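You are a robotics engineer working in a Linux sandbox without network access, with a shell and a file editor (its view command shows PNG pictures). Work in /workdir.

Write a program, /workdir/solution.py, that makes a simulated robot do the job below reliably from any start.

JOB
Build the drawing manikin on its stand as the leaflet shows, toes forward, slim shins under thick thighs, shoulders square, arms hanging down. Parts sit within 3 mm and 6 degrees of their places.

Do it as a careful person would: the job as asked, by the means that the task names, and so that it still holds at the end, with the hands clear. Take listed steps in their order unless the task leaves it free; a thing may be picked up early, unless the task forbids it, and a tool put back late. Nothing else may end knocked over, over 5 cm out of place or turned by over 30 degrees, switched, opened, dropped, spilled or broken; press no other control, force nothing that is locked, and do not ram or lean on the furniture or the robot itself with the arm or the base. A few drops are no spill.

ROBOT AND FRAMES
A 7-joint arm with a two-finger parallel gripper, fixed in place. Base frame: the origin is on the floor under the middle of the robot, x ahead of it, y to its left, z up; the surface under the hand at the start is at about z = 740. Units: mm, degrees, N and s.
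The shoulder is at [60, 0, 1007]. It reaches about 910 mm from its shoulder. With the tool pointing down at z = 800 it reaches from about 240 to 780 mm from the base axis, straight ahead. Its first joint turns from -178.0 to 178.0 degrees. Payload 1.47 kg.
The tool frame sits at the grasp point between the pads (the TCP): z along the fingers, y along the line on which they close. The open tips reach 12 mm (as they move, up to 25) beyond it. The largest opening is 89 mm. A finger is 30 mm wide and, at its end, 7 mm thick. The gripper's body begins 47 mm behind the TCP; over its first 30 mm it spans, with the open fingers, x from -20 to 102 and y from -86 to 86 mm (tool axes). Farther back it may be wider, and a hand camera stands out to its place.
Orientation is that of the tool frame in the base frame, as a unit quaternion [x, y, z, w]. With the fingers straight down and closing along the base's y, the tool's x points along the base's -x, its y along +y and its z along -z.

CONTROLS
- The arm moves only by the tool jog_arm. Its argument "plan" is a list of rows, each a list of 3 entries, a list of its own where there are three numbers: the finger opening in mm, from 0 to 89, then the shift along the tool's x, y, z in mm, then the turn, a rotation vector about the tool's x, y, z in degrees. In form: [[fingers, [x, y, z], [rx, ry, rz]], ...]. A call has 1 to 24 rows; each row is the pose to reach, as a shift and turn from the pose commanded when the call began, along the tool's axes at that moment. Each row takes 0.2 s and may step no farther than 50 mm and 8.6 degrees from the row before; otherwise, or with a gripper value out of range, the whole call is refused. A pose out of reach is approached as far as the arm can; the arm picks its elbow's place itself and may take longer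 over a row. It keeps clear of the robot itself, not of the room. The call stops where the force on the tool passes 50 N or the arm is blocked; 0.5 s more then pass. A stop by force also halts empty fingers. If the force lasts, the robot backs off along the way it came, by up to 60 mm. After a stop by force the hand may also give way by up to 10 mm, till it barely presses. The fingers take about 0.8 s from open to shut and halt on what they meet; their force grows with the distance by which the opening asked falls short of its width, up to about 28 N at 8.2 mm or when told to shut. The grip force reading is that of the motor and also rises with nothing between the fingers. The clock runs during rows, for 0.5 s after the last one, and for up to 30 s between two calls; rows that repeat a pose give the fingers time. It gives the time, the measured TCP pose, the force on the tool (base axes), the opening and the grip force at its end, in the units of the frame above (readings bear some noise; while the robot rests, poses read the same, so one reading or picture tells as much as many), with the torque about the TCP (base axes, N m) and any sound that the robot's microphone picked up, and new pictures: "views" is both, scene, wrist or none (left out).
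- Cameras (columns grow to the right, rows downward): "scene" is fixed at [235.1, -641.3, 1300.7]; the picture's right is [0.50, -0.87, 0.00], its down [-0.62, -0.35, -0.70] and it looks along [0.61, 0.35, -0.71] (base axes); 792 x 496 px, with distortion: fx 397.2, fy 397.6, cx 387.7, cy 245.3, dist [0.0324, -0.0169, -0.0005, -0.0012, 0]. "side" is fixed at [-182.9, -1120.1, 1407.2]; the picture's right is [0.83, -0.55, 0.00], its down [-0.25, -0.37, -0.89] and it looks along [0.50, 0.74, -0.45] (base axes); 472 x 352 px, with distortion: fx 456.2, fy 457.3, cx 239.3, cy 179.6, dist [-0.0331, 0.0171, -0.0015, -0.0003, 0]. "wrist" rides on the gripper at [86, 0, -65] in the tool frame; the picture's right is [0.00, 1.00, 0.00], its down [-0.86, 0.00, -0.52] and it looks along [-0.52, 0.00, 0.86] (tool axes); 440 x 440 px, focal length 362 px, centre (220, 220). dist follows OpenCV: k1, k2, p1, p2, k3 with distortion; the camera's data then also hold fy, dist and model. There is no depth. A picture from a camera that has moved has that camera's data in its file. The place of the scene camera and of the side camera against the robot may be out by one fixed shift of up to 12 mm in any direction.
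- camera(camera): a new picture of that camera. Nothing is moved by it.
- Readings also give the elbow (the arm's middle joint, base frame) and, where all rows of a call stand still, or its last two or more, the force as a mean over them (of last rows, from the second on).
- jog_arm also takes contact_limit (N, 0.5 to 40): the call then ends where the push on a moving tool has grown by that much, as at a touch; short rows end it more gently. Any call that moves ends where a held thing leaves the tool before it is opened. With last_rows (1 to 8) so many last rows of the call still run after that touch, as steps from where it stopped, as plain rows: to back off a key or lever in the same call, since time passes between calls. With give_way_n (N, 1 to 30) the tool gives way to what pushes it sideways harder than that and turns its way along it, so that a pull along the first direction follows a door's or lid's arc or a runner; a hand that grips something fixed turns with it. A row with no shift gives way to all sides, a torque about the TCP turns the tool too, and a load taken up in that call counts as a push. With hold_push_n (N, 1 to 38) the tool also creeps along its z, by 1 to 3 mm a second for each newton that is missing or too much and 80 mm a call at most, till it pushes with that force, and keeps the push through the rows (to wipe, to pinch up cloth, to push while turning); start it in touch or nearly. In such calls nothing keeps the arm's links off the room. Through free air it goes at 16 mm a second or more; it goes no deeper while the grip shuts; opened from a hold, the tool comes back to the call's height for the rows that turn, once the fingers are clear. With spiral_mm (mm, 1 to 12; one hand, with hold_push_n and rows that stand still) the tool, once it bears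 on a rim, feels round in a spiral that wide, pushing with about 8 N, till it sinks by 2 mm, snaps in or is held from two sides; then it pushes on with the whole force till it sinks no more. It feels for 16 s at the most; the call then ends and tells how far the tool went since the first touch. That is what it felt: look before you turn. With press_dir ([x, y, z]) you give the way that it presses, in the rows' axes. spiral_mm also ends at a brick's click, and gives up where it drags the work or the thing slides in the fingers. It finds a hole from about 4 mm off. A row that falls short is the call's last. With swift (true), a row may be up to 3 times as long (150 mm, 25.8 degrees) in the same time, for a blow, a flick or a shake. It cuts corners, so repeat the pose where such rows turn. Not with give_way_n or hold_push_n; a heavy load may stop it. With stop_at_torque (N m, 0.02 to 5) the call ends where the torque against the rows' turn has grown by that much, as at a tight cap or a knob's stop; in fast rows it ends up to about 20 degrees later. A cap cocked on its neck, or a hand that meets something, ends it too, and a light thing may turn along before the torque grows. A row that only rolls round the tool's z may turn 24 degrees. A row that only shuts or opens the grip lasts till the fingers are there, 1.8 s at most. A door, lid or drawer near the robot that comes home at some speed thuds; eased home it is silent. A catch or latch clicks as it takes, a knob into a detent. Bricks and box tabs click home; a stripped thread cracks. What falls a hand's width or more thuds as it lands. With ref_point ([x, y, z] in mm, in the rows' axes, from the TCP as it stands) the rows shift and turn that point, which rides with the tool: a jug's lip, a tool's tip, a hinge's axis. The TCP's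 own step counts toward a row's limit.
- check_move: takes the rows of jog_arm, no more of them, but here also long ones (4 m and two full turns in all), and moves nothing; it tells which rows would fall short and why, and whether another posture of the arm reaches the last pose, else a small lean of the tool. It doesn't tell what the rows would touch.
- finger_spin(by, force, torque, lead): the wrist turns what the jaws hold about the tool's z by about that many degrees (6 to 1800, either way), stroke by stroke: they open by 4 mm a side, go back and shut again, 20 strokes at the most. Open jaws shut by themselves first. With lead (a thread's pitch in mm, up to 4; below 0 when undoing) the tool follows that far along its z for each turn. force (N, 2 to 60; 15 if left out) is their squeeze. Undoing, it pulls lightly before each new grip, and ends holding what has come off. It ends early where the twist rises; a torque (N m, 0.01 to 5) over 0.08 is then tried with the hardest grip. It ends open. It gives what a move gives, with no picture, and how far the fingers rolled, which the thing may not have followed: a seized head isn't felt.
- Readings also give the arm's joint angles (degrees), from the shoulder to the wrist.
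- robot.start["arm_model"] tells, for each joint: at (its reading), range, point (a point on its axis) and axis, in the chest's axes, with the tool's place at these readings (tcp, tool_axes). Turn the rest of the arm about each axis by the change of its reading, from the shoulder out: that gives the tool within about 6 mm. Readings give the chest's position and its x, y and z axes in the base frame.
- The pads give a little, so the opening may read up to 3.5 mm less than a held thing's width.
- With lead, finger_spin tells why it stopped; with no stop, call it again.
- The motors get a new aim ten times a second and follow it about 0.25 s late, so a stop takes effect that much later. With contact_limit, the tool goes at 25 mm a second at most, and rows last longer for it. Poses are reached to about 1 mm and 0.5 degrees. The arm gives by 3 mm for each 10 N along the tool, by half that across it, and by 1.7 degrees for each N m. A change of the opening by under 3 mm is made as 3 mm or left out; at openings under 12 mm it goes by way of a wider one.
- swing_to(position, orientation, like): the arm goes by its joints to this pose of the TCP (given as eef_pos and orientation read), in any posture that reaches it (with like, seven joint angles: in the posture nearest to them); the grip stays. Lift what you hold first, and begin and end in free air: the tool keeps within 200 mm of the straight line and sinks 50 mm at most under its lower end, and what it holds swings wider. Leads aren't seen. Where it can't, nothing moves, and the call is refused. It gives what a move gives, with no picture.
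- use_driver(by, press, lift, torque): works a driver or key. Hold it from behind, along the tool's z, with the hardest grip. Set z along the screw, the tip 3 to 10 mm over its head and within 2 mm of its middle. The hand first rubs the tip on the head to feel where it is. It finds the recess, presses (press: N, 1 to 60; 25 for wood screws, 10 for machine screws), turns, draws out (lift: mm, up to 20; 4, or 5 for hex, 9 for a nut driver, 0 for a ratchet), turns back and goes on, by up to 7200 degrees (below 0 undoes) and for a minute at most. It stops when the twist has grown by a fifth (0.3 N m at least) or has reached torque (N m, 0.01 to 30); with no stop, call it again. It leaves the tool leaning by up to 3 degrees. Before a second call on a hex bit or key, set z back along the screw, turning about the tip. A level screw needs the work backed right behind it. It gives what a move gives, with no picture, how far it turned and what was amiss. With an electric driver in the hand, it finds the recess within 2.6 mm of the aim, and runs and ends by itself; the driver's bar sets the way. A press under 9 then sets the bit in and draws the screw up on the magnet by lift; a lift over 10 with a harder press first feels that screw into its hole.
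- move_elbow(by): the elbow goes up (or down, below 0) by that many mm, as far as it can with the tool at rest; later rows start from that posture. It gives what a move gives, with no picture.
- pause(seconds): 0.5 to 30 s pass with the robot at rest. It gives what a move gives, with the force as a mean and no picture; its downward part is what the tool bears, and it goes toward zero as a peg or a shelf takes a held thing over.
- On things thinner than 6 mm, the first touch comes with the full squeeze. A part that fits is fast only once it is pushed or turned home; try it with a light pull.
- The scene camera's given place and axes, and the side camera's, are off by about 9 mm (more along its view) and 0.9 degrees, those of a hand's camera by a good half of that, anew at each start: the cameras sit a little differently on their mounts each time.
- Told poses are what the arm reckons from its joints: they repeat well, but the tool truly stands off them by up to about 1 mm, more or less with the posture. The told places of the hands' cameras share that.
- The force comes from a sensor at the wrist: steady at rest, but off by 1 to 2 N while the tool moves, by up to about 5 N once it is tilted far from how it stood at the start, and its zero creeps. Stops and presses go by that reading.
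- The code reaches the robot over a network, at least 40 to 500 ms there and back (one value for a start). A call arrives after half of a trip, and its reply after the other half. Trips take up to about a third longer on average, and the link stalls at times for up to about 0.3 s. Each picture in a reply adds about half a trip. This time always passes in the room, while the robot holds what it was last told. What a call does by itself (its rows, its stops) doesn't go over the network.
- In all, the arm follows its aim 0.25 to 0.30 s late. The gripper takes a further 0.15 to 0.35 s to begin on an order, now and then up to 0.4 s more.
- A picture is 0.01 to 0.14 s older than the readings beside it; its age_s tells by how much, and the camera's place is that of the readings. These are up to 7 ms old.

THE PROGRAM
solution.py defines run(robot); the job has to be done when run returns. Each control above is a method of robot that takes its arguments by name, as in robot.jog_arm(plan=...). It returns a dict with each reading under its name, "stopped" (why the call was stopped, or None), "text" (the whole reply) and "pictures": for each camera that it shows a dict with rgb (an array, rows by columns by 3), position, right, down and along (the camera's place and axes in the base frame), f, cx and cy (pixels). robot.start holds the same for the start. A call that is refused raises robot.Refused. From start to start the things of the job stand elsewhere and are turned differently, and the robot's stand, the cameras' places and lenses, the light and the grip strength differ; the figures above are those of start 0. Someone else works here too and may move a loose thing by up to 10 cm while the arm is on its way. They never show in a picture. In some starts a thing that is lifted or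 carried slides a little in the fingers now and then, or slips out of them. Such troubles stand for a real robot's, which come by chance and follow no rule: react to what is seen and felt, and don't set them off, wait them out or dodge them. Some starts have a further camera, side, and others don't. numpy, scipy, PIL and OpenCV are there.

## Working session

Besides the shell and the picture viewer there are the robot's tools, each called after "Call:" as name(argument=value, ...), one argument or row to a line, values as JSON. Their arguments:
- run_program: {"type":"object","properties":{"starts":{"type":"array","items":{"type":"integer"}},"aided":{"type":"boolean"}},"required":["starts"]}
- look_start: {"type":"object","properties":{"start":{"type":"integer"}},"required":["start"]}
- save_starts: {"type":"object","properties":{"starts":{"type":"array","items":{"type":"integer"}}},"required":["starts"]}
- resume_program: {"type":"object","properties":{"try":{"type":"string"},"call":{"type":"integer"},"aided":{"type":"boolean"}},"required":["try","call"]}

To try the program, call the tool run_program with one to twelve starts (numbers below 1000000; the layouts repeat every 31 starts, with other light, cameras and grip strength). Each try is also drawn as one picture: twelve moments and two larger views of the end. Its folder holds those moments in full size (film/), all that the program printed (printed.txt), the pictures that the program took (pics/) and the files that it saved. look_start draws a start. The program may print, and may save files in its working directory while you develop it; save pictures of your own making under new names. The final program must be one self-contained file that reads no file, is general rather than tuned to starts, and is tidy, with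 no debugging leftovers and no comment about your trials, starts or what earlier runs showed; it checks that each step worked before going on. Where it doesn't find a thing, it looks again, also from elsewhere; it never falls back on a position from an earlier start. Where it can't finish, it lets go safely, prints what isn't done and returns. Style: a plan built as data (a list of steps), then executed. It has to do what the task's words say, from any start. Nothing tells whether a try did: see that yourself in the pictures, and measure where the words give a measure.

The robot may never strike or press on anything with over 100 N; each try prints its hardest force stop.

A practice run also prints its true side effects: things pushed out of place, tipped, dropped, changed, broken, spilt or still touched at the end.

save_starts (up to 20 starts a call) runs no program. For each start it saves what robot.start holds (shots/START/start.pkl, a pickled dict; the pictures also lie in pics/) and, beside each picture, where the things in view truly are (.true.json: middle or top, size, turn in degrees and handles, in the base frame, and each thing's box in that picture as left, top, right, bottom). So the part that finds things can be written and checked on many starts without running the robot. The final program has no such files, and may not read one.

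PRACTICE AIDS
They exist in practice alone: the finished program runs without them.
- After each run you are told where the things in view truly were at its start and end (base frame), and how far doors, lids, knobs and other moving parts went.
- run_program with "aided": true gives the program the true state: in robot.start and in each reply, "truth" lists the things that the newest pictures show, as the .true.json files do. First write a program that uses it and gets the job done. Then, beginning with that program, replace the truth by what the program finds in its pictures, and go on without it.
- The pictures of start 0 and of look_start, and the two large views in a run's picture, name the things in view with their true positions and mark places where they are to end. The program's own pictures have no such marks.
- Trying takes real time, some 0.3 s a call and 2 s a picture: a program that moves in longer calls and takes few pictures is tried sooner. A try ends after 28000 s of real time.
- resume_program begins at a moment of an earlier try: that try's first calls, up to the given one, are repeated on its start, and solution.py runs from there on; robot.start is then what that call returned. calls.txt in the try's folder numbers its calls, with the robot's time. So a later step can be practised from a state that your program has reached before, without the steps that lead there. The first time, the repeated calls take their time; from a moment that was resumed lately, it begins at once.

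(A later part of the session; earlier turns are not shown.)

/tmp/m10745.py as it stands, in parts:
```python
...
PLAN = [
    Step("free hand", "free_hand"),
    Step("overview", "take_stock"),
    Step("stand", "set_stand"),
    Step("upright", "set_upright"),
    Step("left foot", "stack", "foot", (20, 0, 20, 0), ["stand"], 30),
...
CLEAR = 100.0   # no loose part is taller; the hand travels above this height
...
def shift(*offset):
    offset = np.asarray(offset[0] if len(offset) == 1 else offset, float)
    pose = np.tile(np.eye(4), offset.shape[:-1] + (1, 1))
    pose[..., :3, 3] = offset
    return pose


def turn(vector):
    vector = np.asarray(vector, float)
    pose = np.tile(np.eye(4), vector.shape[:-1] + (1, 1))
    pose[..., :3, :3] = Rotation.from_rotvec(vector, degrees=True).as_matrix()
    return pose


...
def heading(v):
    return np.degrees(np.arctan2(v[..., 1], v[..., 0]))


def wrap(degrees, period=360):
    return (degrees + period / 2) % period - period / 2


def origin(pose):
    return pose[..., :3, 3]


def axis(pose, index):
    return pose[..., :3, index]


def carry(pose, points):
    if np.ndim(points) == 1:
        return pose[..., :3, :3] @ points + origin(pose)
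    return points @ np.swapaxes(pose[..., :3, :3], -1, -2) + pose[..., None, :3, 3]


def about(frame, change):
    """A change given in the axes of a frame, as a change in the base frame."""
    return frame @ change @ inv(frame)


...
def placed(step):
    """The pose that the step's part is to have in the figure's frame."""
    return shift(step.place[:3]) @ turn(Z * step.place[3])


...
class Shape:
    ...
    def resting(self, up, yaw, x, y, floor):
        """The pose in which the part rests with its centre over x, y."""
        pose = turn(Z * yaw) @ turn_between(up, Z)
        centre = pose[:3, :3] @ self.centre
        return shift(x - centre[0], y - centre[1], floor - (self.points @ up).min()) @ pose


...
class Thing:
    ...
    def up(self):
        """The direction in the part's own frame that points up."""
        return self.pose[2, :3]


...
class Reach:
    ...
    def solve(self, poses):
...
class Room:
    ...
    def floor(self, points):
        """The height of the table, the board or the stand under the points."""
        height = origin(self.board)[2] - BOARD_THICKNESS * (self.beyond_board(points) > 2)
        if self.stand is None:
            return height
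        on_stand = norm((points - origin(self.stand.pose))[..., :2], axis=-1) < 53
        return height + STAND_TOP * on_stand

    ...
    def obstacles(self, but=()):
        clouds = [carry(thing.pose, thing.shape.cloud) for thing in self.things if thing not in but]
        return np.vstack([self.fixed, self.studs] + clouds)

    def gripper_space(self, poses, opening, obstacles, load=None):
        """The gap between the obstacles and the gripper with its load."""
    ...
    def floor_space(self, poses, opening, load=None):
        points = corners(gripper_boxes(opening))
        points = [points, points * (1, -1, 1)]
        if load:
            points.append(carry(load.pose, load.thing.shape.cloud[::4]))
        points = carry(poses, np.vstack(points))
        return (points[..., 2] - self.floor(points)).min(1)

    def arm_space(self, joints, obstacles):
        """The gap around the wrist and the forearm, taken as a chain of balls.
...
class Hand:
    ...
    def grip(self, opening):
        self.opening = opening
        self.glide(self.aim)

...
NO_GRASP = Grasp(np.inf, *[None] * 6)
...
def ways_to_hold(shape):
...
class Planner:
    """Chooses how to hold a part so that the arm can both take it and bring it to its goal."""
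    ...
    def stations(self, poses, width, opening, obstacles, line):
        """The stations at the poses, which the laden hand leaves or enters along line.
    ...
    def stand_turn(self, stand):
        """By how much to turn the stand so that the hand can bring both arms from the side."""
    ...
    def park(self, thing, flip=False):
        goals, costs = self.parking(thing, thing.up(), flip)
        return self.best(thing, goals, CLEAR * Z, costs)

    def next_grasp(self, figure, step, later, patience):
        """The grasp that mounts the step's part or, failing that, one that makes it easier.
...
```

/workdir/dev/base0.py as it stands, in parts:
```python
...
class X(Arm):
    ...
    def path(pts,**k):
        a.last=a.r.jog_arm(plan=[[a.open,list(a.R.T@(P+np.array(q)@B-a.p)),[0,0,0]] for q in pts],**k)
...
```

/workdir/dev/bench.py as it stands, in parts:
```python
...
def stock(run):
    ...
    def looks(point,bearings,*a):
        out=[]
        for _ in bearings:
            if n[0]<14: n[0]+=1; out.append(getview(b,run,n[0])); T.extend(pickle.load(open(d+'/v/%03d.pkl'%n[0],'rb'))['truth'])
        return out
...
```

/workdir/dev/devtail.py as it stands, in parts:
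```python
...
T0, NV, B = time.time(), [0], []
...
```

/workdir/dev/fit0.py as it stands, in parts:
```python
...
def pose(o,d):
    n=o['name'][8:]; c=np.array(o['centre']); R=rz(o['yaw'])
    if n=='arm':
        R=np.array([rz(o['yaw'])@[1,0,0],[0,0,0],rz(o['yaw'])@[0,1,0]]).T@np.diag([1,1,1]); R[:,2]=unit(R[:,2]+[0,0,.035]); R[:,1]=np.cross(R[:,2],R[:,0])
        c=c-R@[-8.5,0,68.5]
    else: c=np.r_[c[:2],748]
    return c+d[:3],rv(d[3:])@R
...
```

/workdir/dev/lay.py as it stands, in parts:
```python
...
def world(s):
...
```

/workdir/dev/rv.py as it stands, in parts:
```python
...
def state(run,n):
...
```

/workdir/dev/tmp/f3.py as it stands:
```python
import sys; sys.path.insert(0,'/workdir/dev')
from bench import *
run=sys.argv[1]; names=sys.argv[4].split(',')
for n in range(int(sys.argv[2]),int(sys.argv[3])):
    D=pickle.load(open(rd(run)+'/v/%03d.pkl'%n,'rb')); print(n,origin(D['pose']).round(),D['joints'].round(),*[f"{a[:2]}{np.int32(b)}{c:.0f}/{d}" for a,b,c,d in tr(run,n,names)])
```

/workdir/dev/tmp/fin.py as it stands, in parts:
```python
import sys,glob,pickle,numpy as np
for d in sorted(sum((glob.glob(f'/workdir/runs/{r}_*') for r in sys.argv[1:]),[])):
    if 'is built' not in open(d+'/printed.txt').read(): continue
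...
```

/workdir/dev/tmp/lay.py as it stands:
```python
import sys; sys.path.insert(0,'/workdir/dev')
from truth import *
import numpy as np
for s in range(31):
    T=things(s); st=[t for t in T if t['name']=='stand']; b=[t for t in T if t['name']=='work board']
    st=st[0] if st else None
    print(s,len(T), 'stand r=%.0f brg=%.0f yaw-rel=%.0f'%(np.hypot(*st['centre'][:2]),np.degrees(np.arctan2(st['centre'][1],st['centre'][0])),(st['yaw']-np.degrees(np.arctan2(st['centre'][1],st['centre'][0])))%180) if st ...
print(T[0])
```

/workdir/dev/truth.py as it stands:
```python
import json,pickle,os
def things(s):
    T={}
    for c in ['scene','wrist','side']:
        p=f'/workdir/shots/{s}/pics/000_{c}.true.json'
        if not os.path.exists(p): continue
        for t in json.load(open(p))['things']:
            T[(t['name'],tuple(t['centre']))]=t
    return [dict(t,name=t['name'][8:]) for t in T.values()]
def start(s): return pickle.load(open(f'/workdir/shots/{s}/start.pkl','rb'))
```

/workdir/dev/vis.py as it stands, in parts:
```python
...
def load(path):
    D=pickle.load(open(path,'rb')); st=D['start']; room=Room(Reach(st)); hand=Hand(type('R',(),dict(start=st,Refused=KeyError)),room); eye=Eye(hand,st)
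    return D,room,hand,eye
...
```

```bash
cd /workdir/runs; sed -n '/STEP waist/,$p' 037_start13/notes.txt | grep -vE "filled" | cut -c1-190 | head -30; ls 037_start13/v | tail -1; cd ../dev; python rv.py 037_13 $(ls ../runs/037_start13/v | tail -4 | sed 's/.pkl//')
```

```text
1450  91 STEP waist ball
1466  92 take waist ball 28.09 0 [  -3.95   -2.28   27.01 -168.77  -45.22  -22.22] [ 0.62 -0.1  -0.  ] 1.00 133.00
1479  92 width 30.70 [ 0.22  0.03 -0.04]
1491  92 TROUBLE the waist ball slipped in the fingers
1491  92 STEP free hand
1493  92 STEP overview
1600 106 patch 336 arm [778.62 141.08 758.92] [ 0.22 -0.98  0.03] 1.08 1.00
1606 106 patch 274 arm [227.97 698.93 759.09] [0.29 0.96 0.03] 1.04 1.00
1608 106 patch 260 chest [642.67 399.41 781.78] [0. 0. 1.] 1.06 1.00
1609 106 patch 109 waist ball [523.77 523.38 759.05] [-0.  0.  1.] 1.07 0.99
1610 106 patch 90 head [519.96 179.35 778.64] [ 0. -0.  1.] 1.00 1.00
1611 106 stock [-1.26  2.37  2.2  -0.32  0.69 -0.3 ] [496.14 412.95 749.  ] [527.52 444.77 749.     0.     0.   -88.77] () (stand left foot right foot left shin right shin left thigh right t
1611 106 STEP stand
1611 106 STEP upright
1611 106 STEP waist ball
1617 106 TROUBLE the waist ball is out of the hand's reach
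1617 106 STEP free hand
1647 106 STEP overview
1748 120 patch 323 arm [227.83 699.01 758.85] [0.28 0.96 0.03] 1.05 1.00
1754 120 patch 305 arm [779.04 141.43 758.71] [ 0.26 -0.96  0.03] 1.05 1.00
1756 120 patch 274 chest [642.74 399.1  781.78] [ 0. -0.  1.] 1.06 1.00
1757 120 patch 115 waist ball [523.67 523.57 759.04] [-0.  0.  1.] 1.06 0.99
1758 120 patch 65 head [520.03 179.14 778.63] [ 0. -0.  1.] 1.00 1.00
1759 120 stock [-1.26  2.37  2.2  -0.32  0.69 -0.3 ] [496.14 412.95 749.  ] [527.38 444.79 749.     0.     0.   -89.2 ] () (stand left foot right foot left shin right shin left thigh right t
1759 120 STEP stand
1759 120 STEP upright
1759 120 STEP waist ball
1763 120 TROUBLE the waist ball is out of the hand's reach
1763 120 STEP free hand
1789 120 STEP overview
148.pkl
```

View /tmp/a.png

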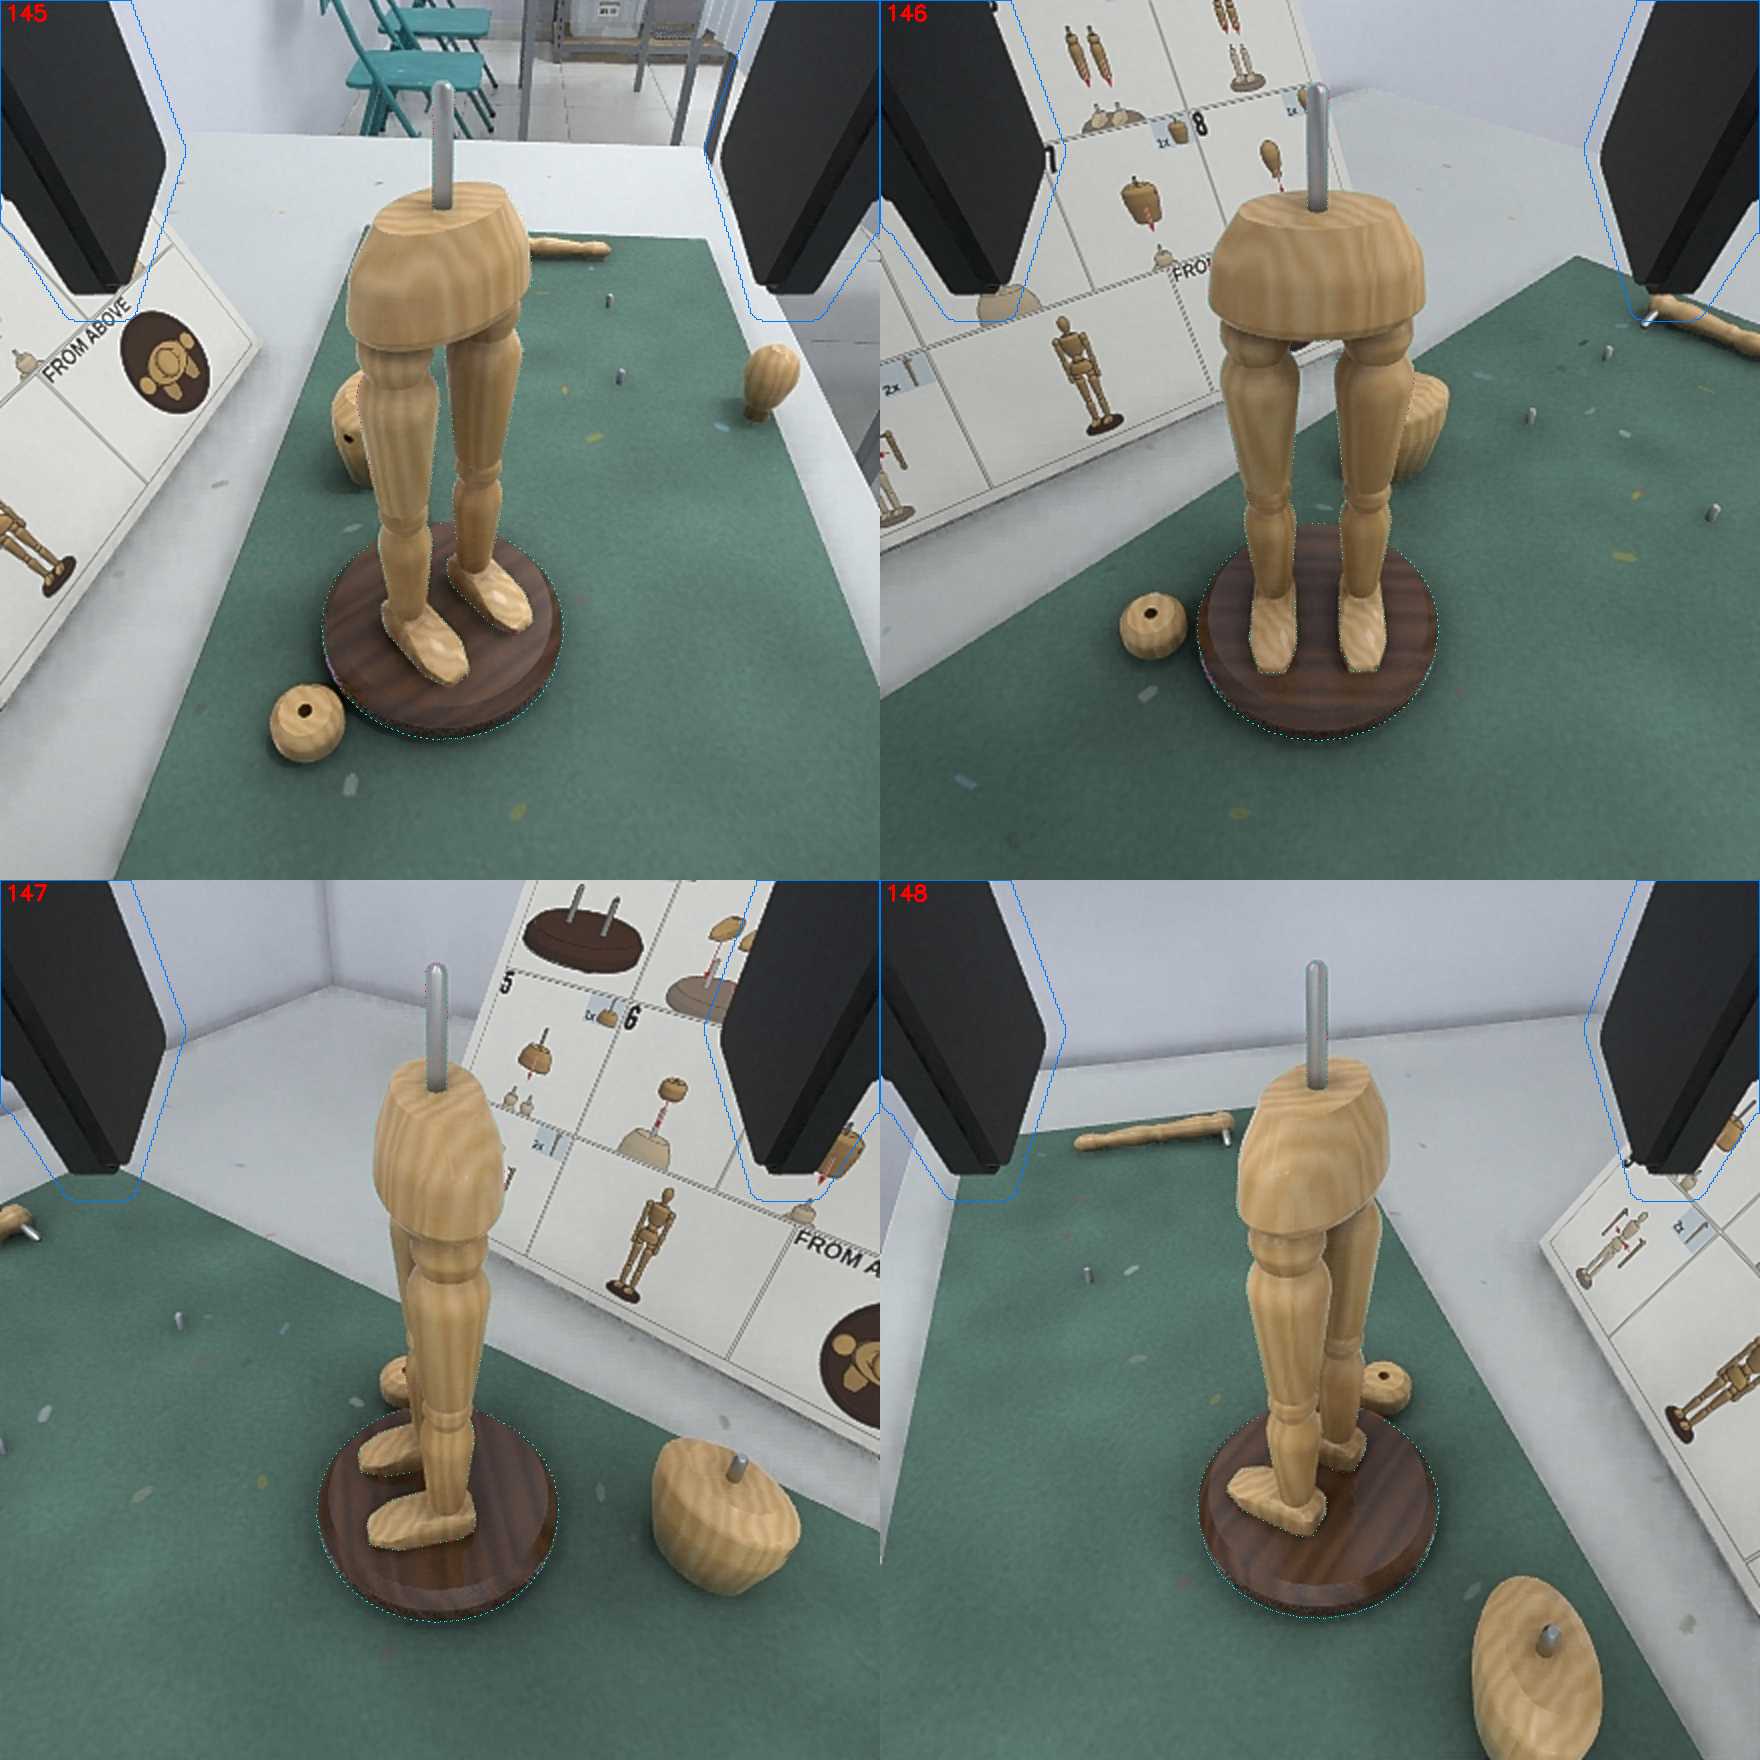

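```bash
cd /workdir/runs; sed -n '/STEP left arm/,$p' 037_start1/notes.txt | grep -vE "filled|patch|final|width|load" | cut -c1-190 | tail -62 | head -40; cd ../dev; python tmp/f3.py 037_1 82 96 arm
```

```text
3573 202 ease -1.20 False [-5.43 -0.23 -0.71]
3582 202 ease 1 False [-6.51  0.06  1.  ]
3587 202 ease 0 False [-5.   -0.18 -0.  ]
3593 203 gap 13.00
3612 203 ease 1.60 False [ 4.69 -0.39  1.44]
3622 203 ease -1.20 False [ 4.02  0.01 -0.75]
3630 203 ease 1 False [ 4.66 -0.3   0.47]
3635 203 ease 0 False [ 4.65 -0.06 -0.2 ]
3649 203 ease 1.60 False [-2.61 -0.29  0.84]
3659 203 ease -1.20 False [-2.98  0.13 -0.58]
3668 203 ease 1 False [-2.84  0.05  0.6 ]
3674 203 ease 0 False [-2.97  0.01  0.6 ]
3685 204 gap 0.20
3707 205 after left arm [-1.89 -3.39 -0.85 -1.54  0.62 -0.54] (1.90 1.66) 1.00 135.00
3707 205 STEP right arm
3717 206 take arm 41.65 0 [  5.18  19.31  73.    58.11 -75.73  58.11] [0.42 0.92 0.09] 1.00 181.00
3747 207 slid
3773 209 slid
3774 209 sight 3 ((chest [-1.08 -0.07 -0.48  0.43  0.04 -2.06] 0.95 197.00))
3774 209 mouth 0 [18.73 -0.7  -0.31]
3788 209 before [ 5.03  0.68 -0.55]
3801 209 ease 1.60 False [-5.98  0.79  1.52]
3809 209 ease -1.20 False [-5.56  1.07 -1.08]
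3817 209 ease 1 False [-5.75  0.99  0.12]
3822 209 ease 0 False [-5.75  0.99  0.12]
3827 210 gap 15.40
3851 211 slid
3873 213 sight 3 ((chest [-1.17 -0.15 -0.47  0.42  0.04 -0.81] 0.95 186.00))
3873 213 mouth 0 [18.84  0.05 -0.3 ]
3877 213 before [ 4.76  0.28 -0.03]
3890 213 ease 1.60 False [-6.01 -0.18  0.72]
3898 213 ease -1.20 False [-6.49 -0.16 -1.25]
3905 213 ease 1 False [-6.66  0.19  0.54]
3910 213 ease 0 False [-6.66  0.19 -0.66]
3916 214 gap 15.80
3945 217 sight 3 ((chest [-1.1  -0.26 -0.41  0.61 -0.12  0.2 ] 0.93 175.00))
3945 217 mouth 1.50 [18.89  2.37 -0.33]
3950 217 before [ 4.54  0.74 -0.75]
3962 217 ease 1.60 False [-6.07  0.22  1.25]
3970 217 ease -1.20 False [-6.11  0.31 -0.85]
82 [780. -18. 876.] [  1.  51.  -1.  58.  -7.  62. -41.] ar[276 549 755]134/88 ar[812  -1 755]-46/88
83 [379. 302. 880.] [ 41.   5.   6. 125.  -9.  56.  58.] ar[276 549 755]134/88 ar[413 304 856]-96/89
84 [370. 229. 862.] [ 32. -14.  -3. 156.  60.  30. -18.] ar[276 549 755]134/88 ar[412 303 762]-95/88
85 [413. 283. 875.] [ 29.   1.   8. 134.   5.  41.  39.] ar[276 549 755]134/88 ar[412 303 762]-95/88
86 [442. 304. 876.] [ 40.  12.   0. 118.  -6.  54.  50.] ar[276 549 755]134/88 ar[412 303 762]-95/88
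87 [288. 459. 880.] [ 64.  12.   2. 117.  -8.  49.   5.] ar[276 549 755]134/88 ar[270 433 862]-23/88
88 [274. 463. 875.] [ 65.  13.   3. 117. -11.  49.  10.] ar[276 549 755]134/88 ar[271 433 762]-24/88
89 [297. 454. 876.] [ 57.  13.   4. 117.   4.  49.  -7.] ar[276 549 755]134/88 ar[271 433 762]-24/88
90 [400. 305. 879.] [  39.    4.    2.  127.    2.   49. -110.] ar[276 549 755]134/88 ar[424 284 861]61/88
91 [405. 309. 875.] [  41.    8.    0.  123.    2.   52. -109.] ar[276 549 755]134/88 ar[425 284 762]61/88
92 [402. 304. 874.] [  41.    5.    0.  128.    2.   48. -110.] ar[276 549 755]134/88 ar[425 284 762]61/88
93 [286. 416. 879.] [ 59.   8.   3. 122.  -2.  51. 138.] ar[276 549 755]134/88 ar[288 438 858]-161/83
94 [286. 422. 875.] [ 56.   7.   4. 126.   4.  45. 133.] ar[276 549 755]134/88 ar[285 449 762]-164/88
95 [ 209.  619. 1022.] [ 77.  36.  -1.  57.   1.  87. -58.] ar[276 549 755]134/88 ar[285 449 762]-164/88
```

```bash
cd /workdir/dev; cat lay.py; cat > tmp/g1.py <<'E'
import sys; sys.path.insert(0,'/workdir/dev')
from bench import *
b,v=state('037_13',134+1); r=b.room; pl=b.planner
b,v=state('037_13',121); r=b.room; pl=b.planner
t=[t for t in r.things if t.shape.name=='waist ball'][0]; obs=r.obstacles(but=[t])
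rows=[]
for roll in (0,10,-10,20,-20,30,-30):
  for way in ways_to_hold(t.shape):
    pivot=shift(carry(inv(way.holds[0]),np.array(way.grip.point)))
    poses=t.pose@way.holds@about(pivot,turn(X*roll))
    g=r.gripper_space(poses,way.opening,obs); f=r.floor_space(poses,way.grip.width)
    ok=np.flatnonzero((g>1)&(f>1.8))
    if not len(ok): continue
    j=r.reach.solve(poses[ok]); k=np.isfinite(j[:,0])
    if k.any():
        a=r.arm_space(j[k],obs); st=pl.stations(poses[ok][k],way.grip.width,way.opening,obs,CLEAR*Z)
        for i,aa,s,jj in zip(ok[k],a,st,j[k]): rows.append((roll,way.cost,g[i],f[i],aa,s.cost,axis(poses[i],2),jj))
rows.sort(key=lambda r:-min(r[2],r[4]))
print(len(rows))
for x in rows[:15]: print(*map(fmt,x))
E
OMP_NUM_THREADS=1 python tmp/g1.py
```

```text
from vis import *
import truth as TR
def world(s):
    st=TR.start(s); room=Room(Reach(st)); hand=Hand(type('R',(),dict(start=st)),room); eye=Eye(hand,st); T=TR.things(s)
    A=np.array([t['centre'] for t in T if t['name']=='arm']); B=shift(*A.mean(0)[:2],749)@turn(Z*heading(A[1]-A[0])); B=B@turn(Z*(0 if axis(B,1)@origin(B)>0 else 180)); room.set_board(B@shift(0,-1.7,0))
    for g in T:
        if g['name'] not in SHAPES: continue
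        S=SHAPES[g['name']]; mid=(S.points.min(0)+S.points.max(0))/2
        if S.name=='arm':
            P0=turn(Z*g['yaw']); P=np.eye(4); P[:3,0]=axis(P0,0); P[:3,2]=axis(P0,1)*np.sign(axis(P0,1)@axis(room.board,1)); P[:3,1]=np.cross(P[:3,2],P[:3,0]); P=turn_between(P[:3,:3]@S.rests[int(P[2,1]<0)],Z)@P
            P=shift(g['centre']-P[:3,:3]@mid)@P
        elif g['tilt']>60: P=S.resting(S.rests[1],g['yaw'],*g['centre'][:2],740)
        else: P=shift(g['centre'])@turn(Z*g['yaw'])@shift(-mid)
        t=Thing(S,P); pts=carry(P,S.points); t.pose=shift(0,0,(740 if g['foot_top_z'][0]<741 and g['tilt'] not in range(5,60) else 749)-pts[:,2].min())@P; room.things.append(t)
    room.studs=np.vstack([carry(room.board,np.array([u,v,11.]))+CIRCLE[::4]*3.5 for u in(-210,210,310) for v in(60,-60)])
    return st,room,hand,eye
4
10 25.25 5.55 3.68 23.58 inf [ 0.16 -0.05 -0.98] [ 51.7   58.42   0.    60.03 -11.02  58.6  165.67]
10 70.25 5.55 3.68 23.58 inf [ 0.16 -0.05 -0.98] [ 51.7   58.42   0.    60.03 -11.02  58.6  165.67]
-10 25.25 5.08 3.68 23.63 36.94 [ 0.16 -0.05 -0.98] [ 51.7   58.42   0.    60.03 -11.02  58.6  -14.33]
-10 70.25 5.08 3.68 23.63 36.94 [ 0.16 -0.05 -0.98] [ 51.7   58.42   0.    60.03 -11.02  58.6  -14.33]
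```

```bash
cd /workdir/dev; cat > tmp/g2.py <<'E'
import sys; sys.path.insert(0,'/workdir/dev')
from bench import *
import re
for d in sorted(sum((glob.glob(f'/workdir/runs/{r}_*') for r in ('029','030','031','032','033','034','035','036','037')),[])):
    if not os.path.exists(d+'/notes.txt'): continue
    for l in open(d+'/notes.txt'):
        m=re.match(r'\s*(\d+)\s+(\d+) TROUBLE the (.*) slipped',l)
        if not m: continue
        n=int(m[2]); name=m[3]
        try:
            D=pickle.load(open(d+'/v/%03d.pkl'%n,'rb')); T0=set(); 
            for k in range(max(1,n-25),n+1):
                for t in pickle.load(open(d+'/v/%03d.pkl'%k,'rb'))['truth']:
                    if t['name'][8:]==name: T0.add((*t['centre'],))
            T={}
            for k in range(n+1,n+15):
                for t in pickle.load(open(d+'/v/%03d.pkl'%k,'rb'))['truth']:
                    if t['name'][8:]==name and all(norm(np.subtract(t['centre'],c))>4 for c in T0): T[(*t['centre'],)]=t
        except Exception as e: continue
        st=[t for t in D['things'] if t[0]=='stand'][0][1]; B=D['board']
        if not T: print(d[14:],name,'?'); continue
        c,t=list(T.items())[-1]; c=np.array(c)
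        print(d[14:].ljust(14),name.ljust(10),'from pick %.0f'%norm((c-origin(D['pose']))[:2]),'pick-stand %.0f'%norm((origin(st)-origin(D['pose']))[:2]),'to stand %.0f'%norm((c-origin(st))[:2]),'r %.0f'%norm(c[:2]),'uv',carry(inv(B),c)[:2].round(),'tilt',t['tilt'],'z',c[2])
E
OMP_NUM_THREADS=1 python tmp/g2.py
```

```text
029_start2     foot       from pick 29 pick-stand 22 to stand 13 r 619 uv [259.   8.] tilt 90 z 779.0
031_start1     head       from pick 230 pick-stand 315 to stand 119 r 732 uv [195.  50.] tilt 76 z 763.0
031_start10    head       from pick 383 pick-stand 338 to stand 349 r 938 uv [370. 289.] tilt 76 z 754.0
031_start13    foot       from pick 131 pick-stand 22 to stand 127 r 574 uv [-55. -69.] tilt 158 z 755.0
031_start2     foot       from pick 24 pick-stand 269 to stand 287 r 534 uv [-32.  36.] tilt 0 z 757.0
031_start2     head       from pick 129 pick-stand 227 to stand 281 r 564 uv [-22.  64.] tilt 76 z 763.0
031_start21    foot       from pick 177 pick-stand 27 to stand 175 r 505 uv [-65. -88.] tilt 0 z 757.0
031_start21    hips       from pick 5 pick-stand 155 to stand 150 r 681 uv [-245.   72.] tilt 0 z 783.0
031_start21    chest      from pick 128 pick-stand 415 to stand 508 r 931 uv [400. 196.] tilt 81 z 761.0
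031_start7     thigh      from pick 91 pick-stand 199 to stand 112 r 533 uv [-34.  46.] tilt 85 z 763.0
032_start1     shin       from pick 187 pick-stand 195 to stand 195 r 573 uv [-100.  -12.] tilt 86 z 760.0
032_start1     hips       from pick 13 pick-stand 489 to stand 495 r 722 uv [-419.  104.] tilt 0 z 783.0
032_start1     hips       from pick 260 pick-stand 494 to stand 235 r 656 uv [-159.   77.] tilt 108 z 762.0
032_start1     hips       from pick 101 pick-stand 261 to stand 160 r 663 uv [-84.  76.] tilt 0 z 783.0
032_start1     arm        from pick 216 pick-stand 306 to stand 238 r 587 uv [ 199. -132.] tilt 88 z 755.0
032_start10    foot       from pick 128 pick-stand 144 to stand 95 r 622 uv [188.  28.] tilt 158 z 755.0
032_start10    waist ball from pick 7 pick-stand 242 to stand 235 r 517 uv [-123.   -6.] tilt 0 z 759.0
032_start10    arm        from pick 567 pick-stand 521 to stand 48 r 632 uv [147.  59.] tilt 4 z 973.0
032_start10    arm        from pick 76 pick-stand 111 to stand 169 r 467 uv [ -6. -64.] tilt 88 z 755.0
032_start11    thigh      from pick 51 pick-stand 218 to stand 183 r 549 uv [-159.   57.] tilt 85 z 763.0
032_start18    shin       from pick 413 pick-stand 320 to stand 194 r 533 uv [78. -2.] tilt 86 z 760.0
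032_start18    shin       from pick 34 pick-stand 216 to stand 199 r 529 uv [ 88. -11.] tilt 86 z 760.0
032_start18 thigh ?
032_start18    hips       from pick 349 pick-stand 345 to stand 141 r 533 uv [-23.  32.] tilt 108 z 762.0
032_start18    hips       from pick 123 pick-stand 140 to stand 167 r 557 uv [-145.   71.] tilt 0 z 783.0
032_start19    foot       from pick 34 pick-stand 356 to stand 362 r 685 uv [332. -72.] tilt 0 z 757.0
032_start21    foot       from pick 395 pick-stand 252 to stand 144 r 620 uv [-159.   27.] tilt 158 z 755.0
032_start21    head       from pick 229 pick-stand 343 to stand 149 r 692 uv [126.  66.] tilt 76 z 763.0
036_start60    foot       from pick 168 pick-stand 278 to stand 147 r 538 uv [ 0. -9.] tilt 0 z 757.0
036_start62    foot       from pick 49 pick-stand 216 to stand 233 r 520 uv [-171.   79.] tilt 0 z 757.0
036_start62    foot       from pick 5 pick-stand 239 to stand 242 r 518 uv [-181.   76.] tilt 0 z 757.0
036_start62    foot       from pick 31 pick-stand 241 to stand 271 r 521 uv [-210.   76.] tilt 0 z 757.0
037_start101   foot       from pick 117 pick-stand 36 to stand 93 r 604 uv [-129.  111.] tilt 0 z 757.0
037_start103   shin       from pick 242 pick-stand 345 to stand 106 r 623 uv [198.  23.] tilt 86 z 760.0
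037_start13    shin       from pick 9 pick-stand 142 to stand 134 r 556 uv [-11. -89.] tilt 0 z 791.0
037_start13    shin       from pick 56 pick-stand 134 to stand 185 r 508 uv [ -44. -135.] tilt 86 z 760.0
037_start13    waist ball from pick 295 pick-stand 277 to stand 79 r 740 uv [-59.  97.] tilt 0 z 759.0
037_start18    shin       from pick 109 pick-stand 297 to stand 202 r 540 uv [84.  3.] tilt 86 z 760.0
037_start18    head       from pick 37 pick-stand 128 to stand 99 r 385 uv [  -6. -127.] tilt 76 z 763.0
037_start2     foot       from pick 38 pick-stand 331 to stand 366 r 552 uv [-109.   59.] tilt 0 z 757.0
037_start21    foot       from pick 32 pick-stand 251 to stand 238 r 795 uv [203. 147.] tilt 0 z 757.0
037_start21    shin       from pick 61 pick-stand 175 to stand 216 r 457 uv [   1. -143.] tilt 86 z 760.0
```

```bash
cd /workdir/dev; cat > tmp/g3.py <<'E'
import sys; sys.path.insert(0,'/workdir/dev')
mode=sys.argv[1]
sys.PATCH={'old':[], 'roll':[('rolls = [0] if shape.round or abs(pitch) > 30 else [0, 9, -9, 18, -18]','rolls = [0] if abs(pitch) > 45 else [0, 9, -9, 18, -18]')]}[mode]
from lay import *
import collections
R=np.random.default_rng(int(sys.argv[2])); N=collections.Counter(); tt=0
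for k in range(int(sys.argv[3])):
    s=R.integers(31)
    st,room,hand,eye=world(s); pl=Planner(room); stand=room.stand=[t for t in room.things if t.shape.name=='stand'][0]; stand.home=np.eye(4)
    room.studs=room.studs[KDTree(np.vstack([carry(t.pose,t.shape.cloud) for t in room.things])).query(room.studs)[0]>8]
    d=pl.stand_turn(stand); stand.pose=stand.pose@turn(Z*d)
    if axis(stand.pose,1)@origin(stand.pose)<0: stand.pose=stand.pose@turn(Z*180)
    i=R.integers(4,16); p=PLAN[i]
    for q in PLAN[4:i]:
        t=[t for t in room.things if t.home is None and t.shape.name==q.part][0]; t.home=placed(q); t.pose=stand.pose@t.home
    t=[t for t in room.things if t.home is None and t.shape.name==p.part][0]
    obs=KDTree(room.obstacles(but=[t]))
    for _ in range(999):
        rad=R.uniform(*map(float,sys.argv[4:6])); a=R.uniform(0,360); c=origin(stand.pose)+carry(turn(Z*a),X*rad); up=t.shape.rests[R.integers(len(t.shape.rests))]
        if t.shape.name in('shin','thigh','head'): up=t.shape.rests[1]
        t.pose=t.shape.resting(up,R.uniform(0,360),*c[:2],room.floor(c))
        pts=carry(t.pose,t.shape.cloud)
        if obs.query(pts)[0].min()>3 and (pts[:,2]-room.floor(pts)).min()>-1 and norm(c[:2])<850: break
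    t0=time.time()
    try: g,direct=pl.next_grasp(stand.pose,p,PLAN[i+1:],130); res='ok' if g.thing is t else 'other'
    except Trouble as e: res='FAIL'
    if res=='other': res='ok' if pl.park(t) is not NO_GRASP else 'FAIL'
    N[res]+=1; tt+=time.time()-t0
    if res=='FAIL': print(k,s,p.name,'rad %.0f'%rad,'bearing %.0f'%wrap(a-heading(origin(stand.pose))),'r %.0f'%norm(c[:2]),'uv',carry(inv(room.board),c)[:2].round(),'up',up.round(1),flush=True)
print(mode,N,'%.1fs'%(tt/(k+1)))
E
export OMP_NUM_THREADS=1; (timeout 570 python tmp/g3.py old 1 60 70 130 > /tmp/o1 2>&1 &  timeout 570 python tmp/g3.py roll 1 60 70 130 > /tmp/o2 2>&1; wait); cat /tmp/o1 /tmp/o2
```

```text
22 18 right arm rad 100 bearing -12 r 500 uv [-63.   9.] up [-0.1 -1.   0. ]
23 17 left shin rad 78 bearing 148 r 488 uv [50. -2.] up [ 1.  -0.1  0.1]
46 13 left foot rad 80 bearing 60 r 733 uv [-66.  90.] up [-1. -0. -0.]
old Counter({'ok': 57, 'FAIL': 3}) 4.4s
22 18 right arm rad 100 bearing -12 r 500 uv [-63.   9.] up [-0.1 -1.   0. ]
23 17 left shin rad 78 bearing 148 r 488 uv [50. -2.] up [ 1.  -0.1  0.1]
46 13 left foot rad 80 bearing 60 r 733 uv [-66.  90.] up [-1. -0. -0.]
roll Counter({'ok': 57, 'FAIL': 3}) 4.8s
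```

```bash
cd /workdir/dev; export OMP_NUM_THREADS=1; (timeout 570 python tmp/g3.py roll 2 100 130 400 > /tmp/o1 2>&1 &  timeout 570 python tmp/g3.py roll 3 100 72 100 > /tmp/o2 2>&1; wait); cat /tmp/o1 /tmp/o2
```

```text
11 27 waist ball rad 267 bearing -3 r 707 uv [ 37. 270.] up [ 1.  -0.1  0. ]
37 19 right foot rad 272 bearing 125 r 398 uv [-289. -157.] up [ 1. -0. -0.]
43 6 right thigh rad 249 bearing 32 r 804 uv [-76. 294.] up [1.  0.1 0.1]
44 0 right shin rad 385 bearing 60 r 759 uv [-183.  319.] up [ 1.  -0.1  0.1]
60 25 right arm rad 358 bearing 127 r 353 uv [-360. -359.] up [-0.1 -1.   0. ]
71 12 left foot rad 230 bearing 23 r 843 uv [-165.  287.] up [-0. -0.  1.]
72 16 right thigh rad 309 bearing -13 r 838 uv [  3. 269.] up [1.  0.1 0.1]
83 24 right shin rad 318 bearing 50 r 777 uv [-250.  274.] up [ 1.  -0.1  0.1]
87 24 right arm rad 269 bearing -13 r 797 uv [ 59. 289.] up [-0.1 -1.   0. ]
90 6 right foot rad 179 bearing 26 r 748 uv [-21. 245.] up [ 0.   0.4 -0.9]
92 7 left foot rad 251 bearing -88 r 520 uv [279. -85.] up [-0. -0.  1.]
0 25 right foot rad 84 bearing 114 r 397 uv [-202. -132.] up [-1. -0. -0.]
1 21 chest rad 94 bearing -28 r 750 uv [ 29. 147.] up [0.1 1.  0.2]
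5 1 chest rad 96 bearing -35 r 781 uv [157. 124.] up [0.1 1.  0.2]
8 22 left thigh rad 85 bearing -2 r 463 uv [ 19. -36.] up [1.  0.1 0.1]
37 22 left shin rad 77 bearing -78 r 401 uv [  79. -116.] up [ 1.  -0.1  0.1]
48 16 left shin rad 75 bearing -162 r 463 uv [ -55. -102.] up [ 1.  -0.1  0.1]
51 15 left foot rad 83 bearing -89 r 637 uv [83. 43.] up [ 1. -0. -0.]
77 26 right shin rad 81 bearing 45 r 482 uv [-45.  43.] up [ 1.  -0.1  0.1]
```

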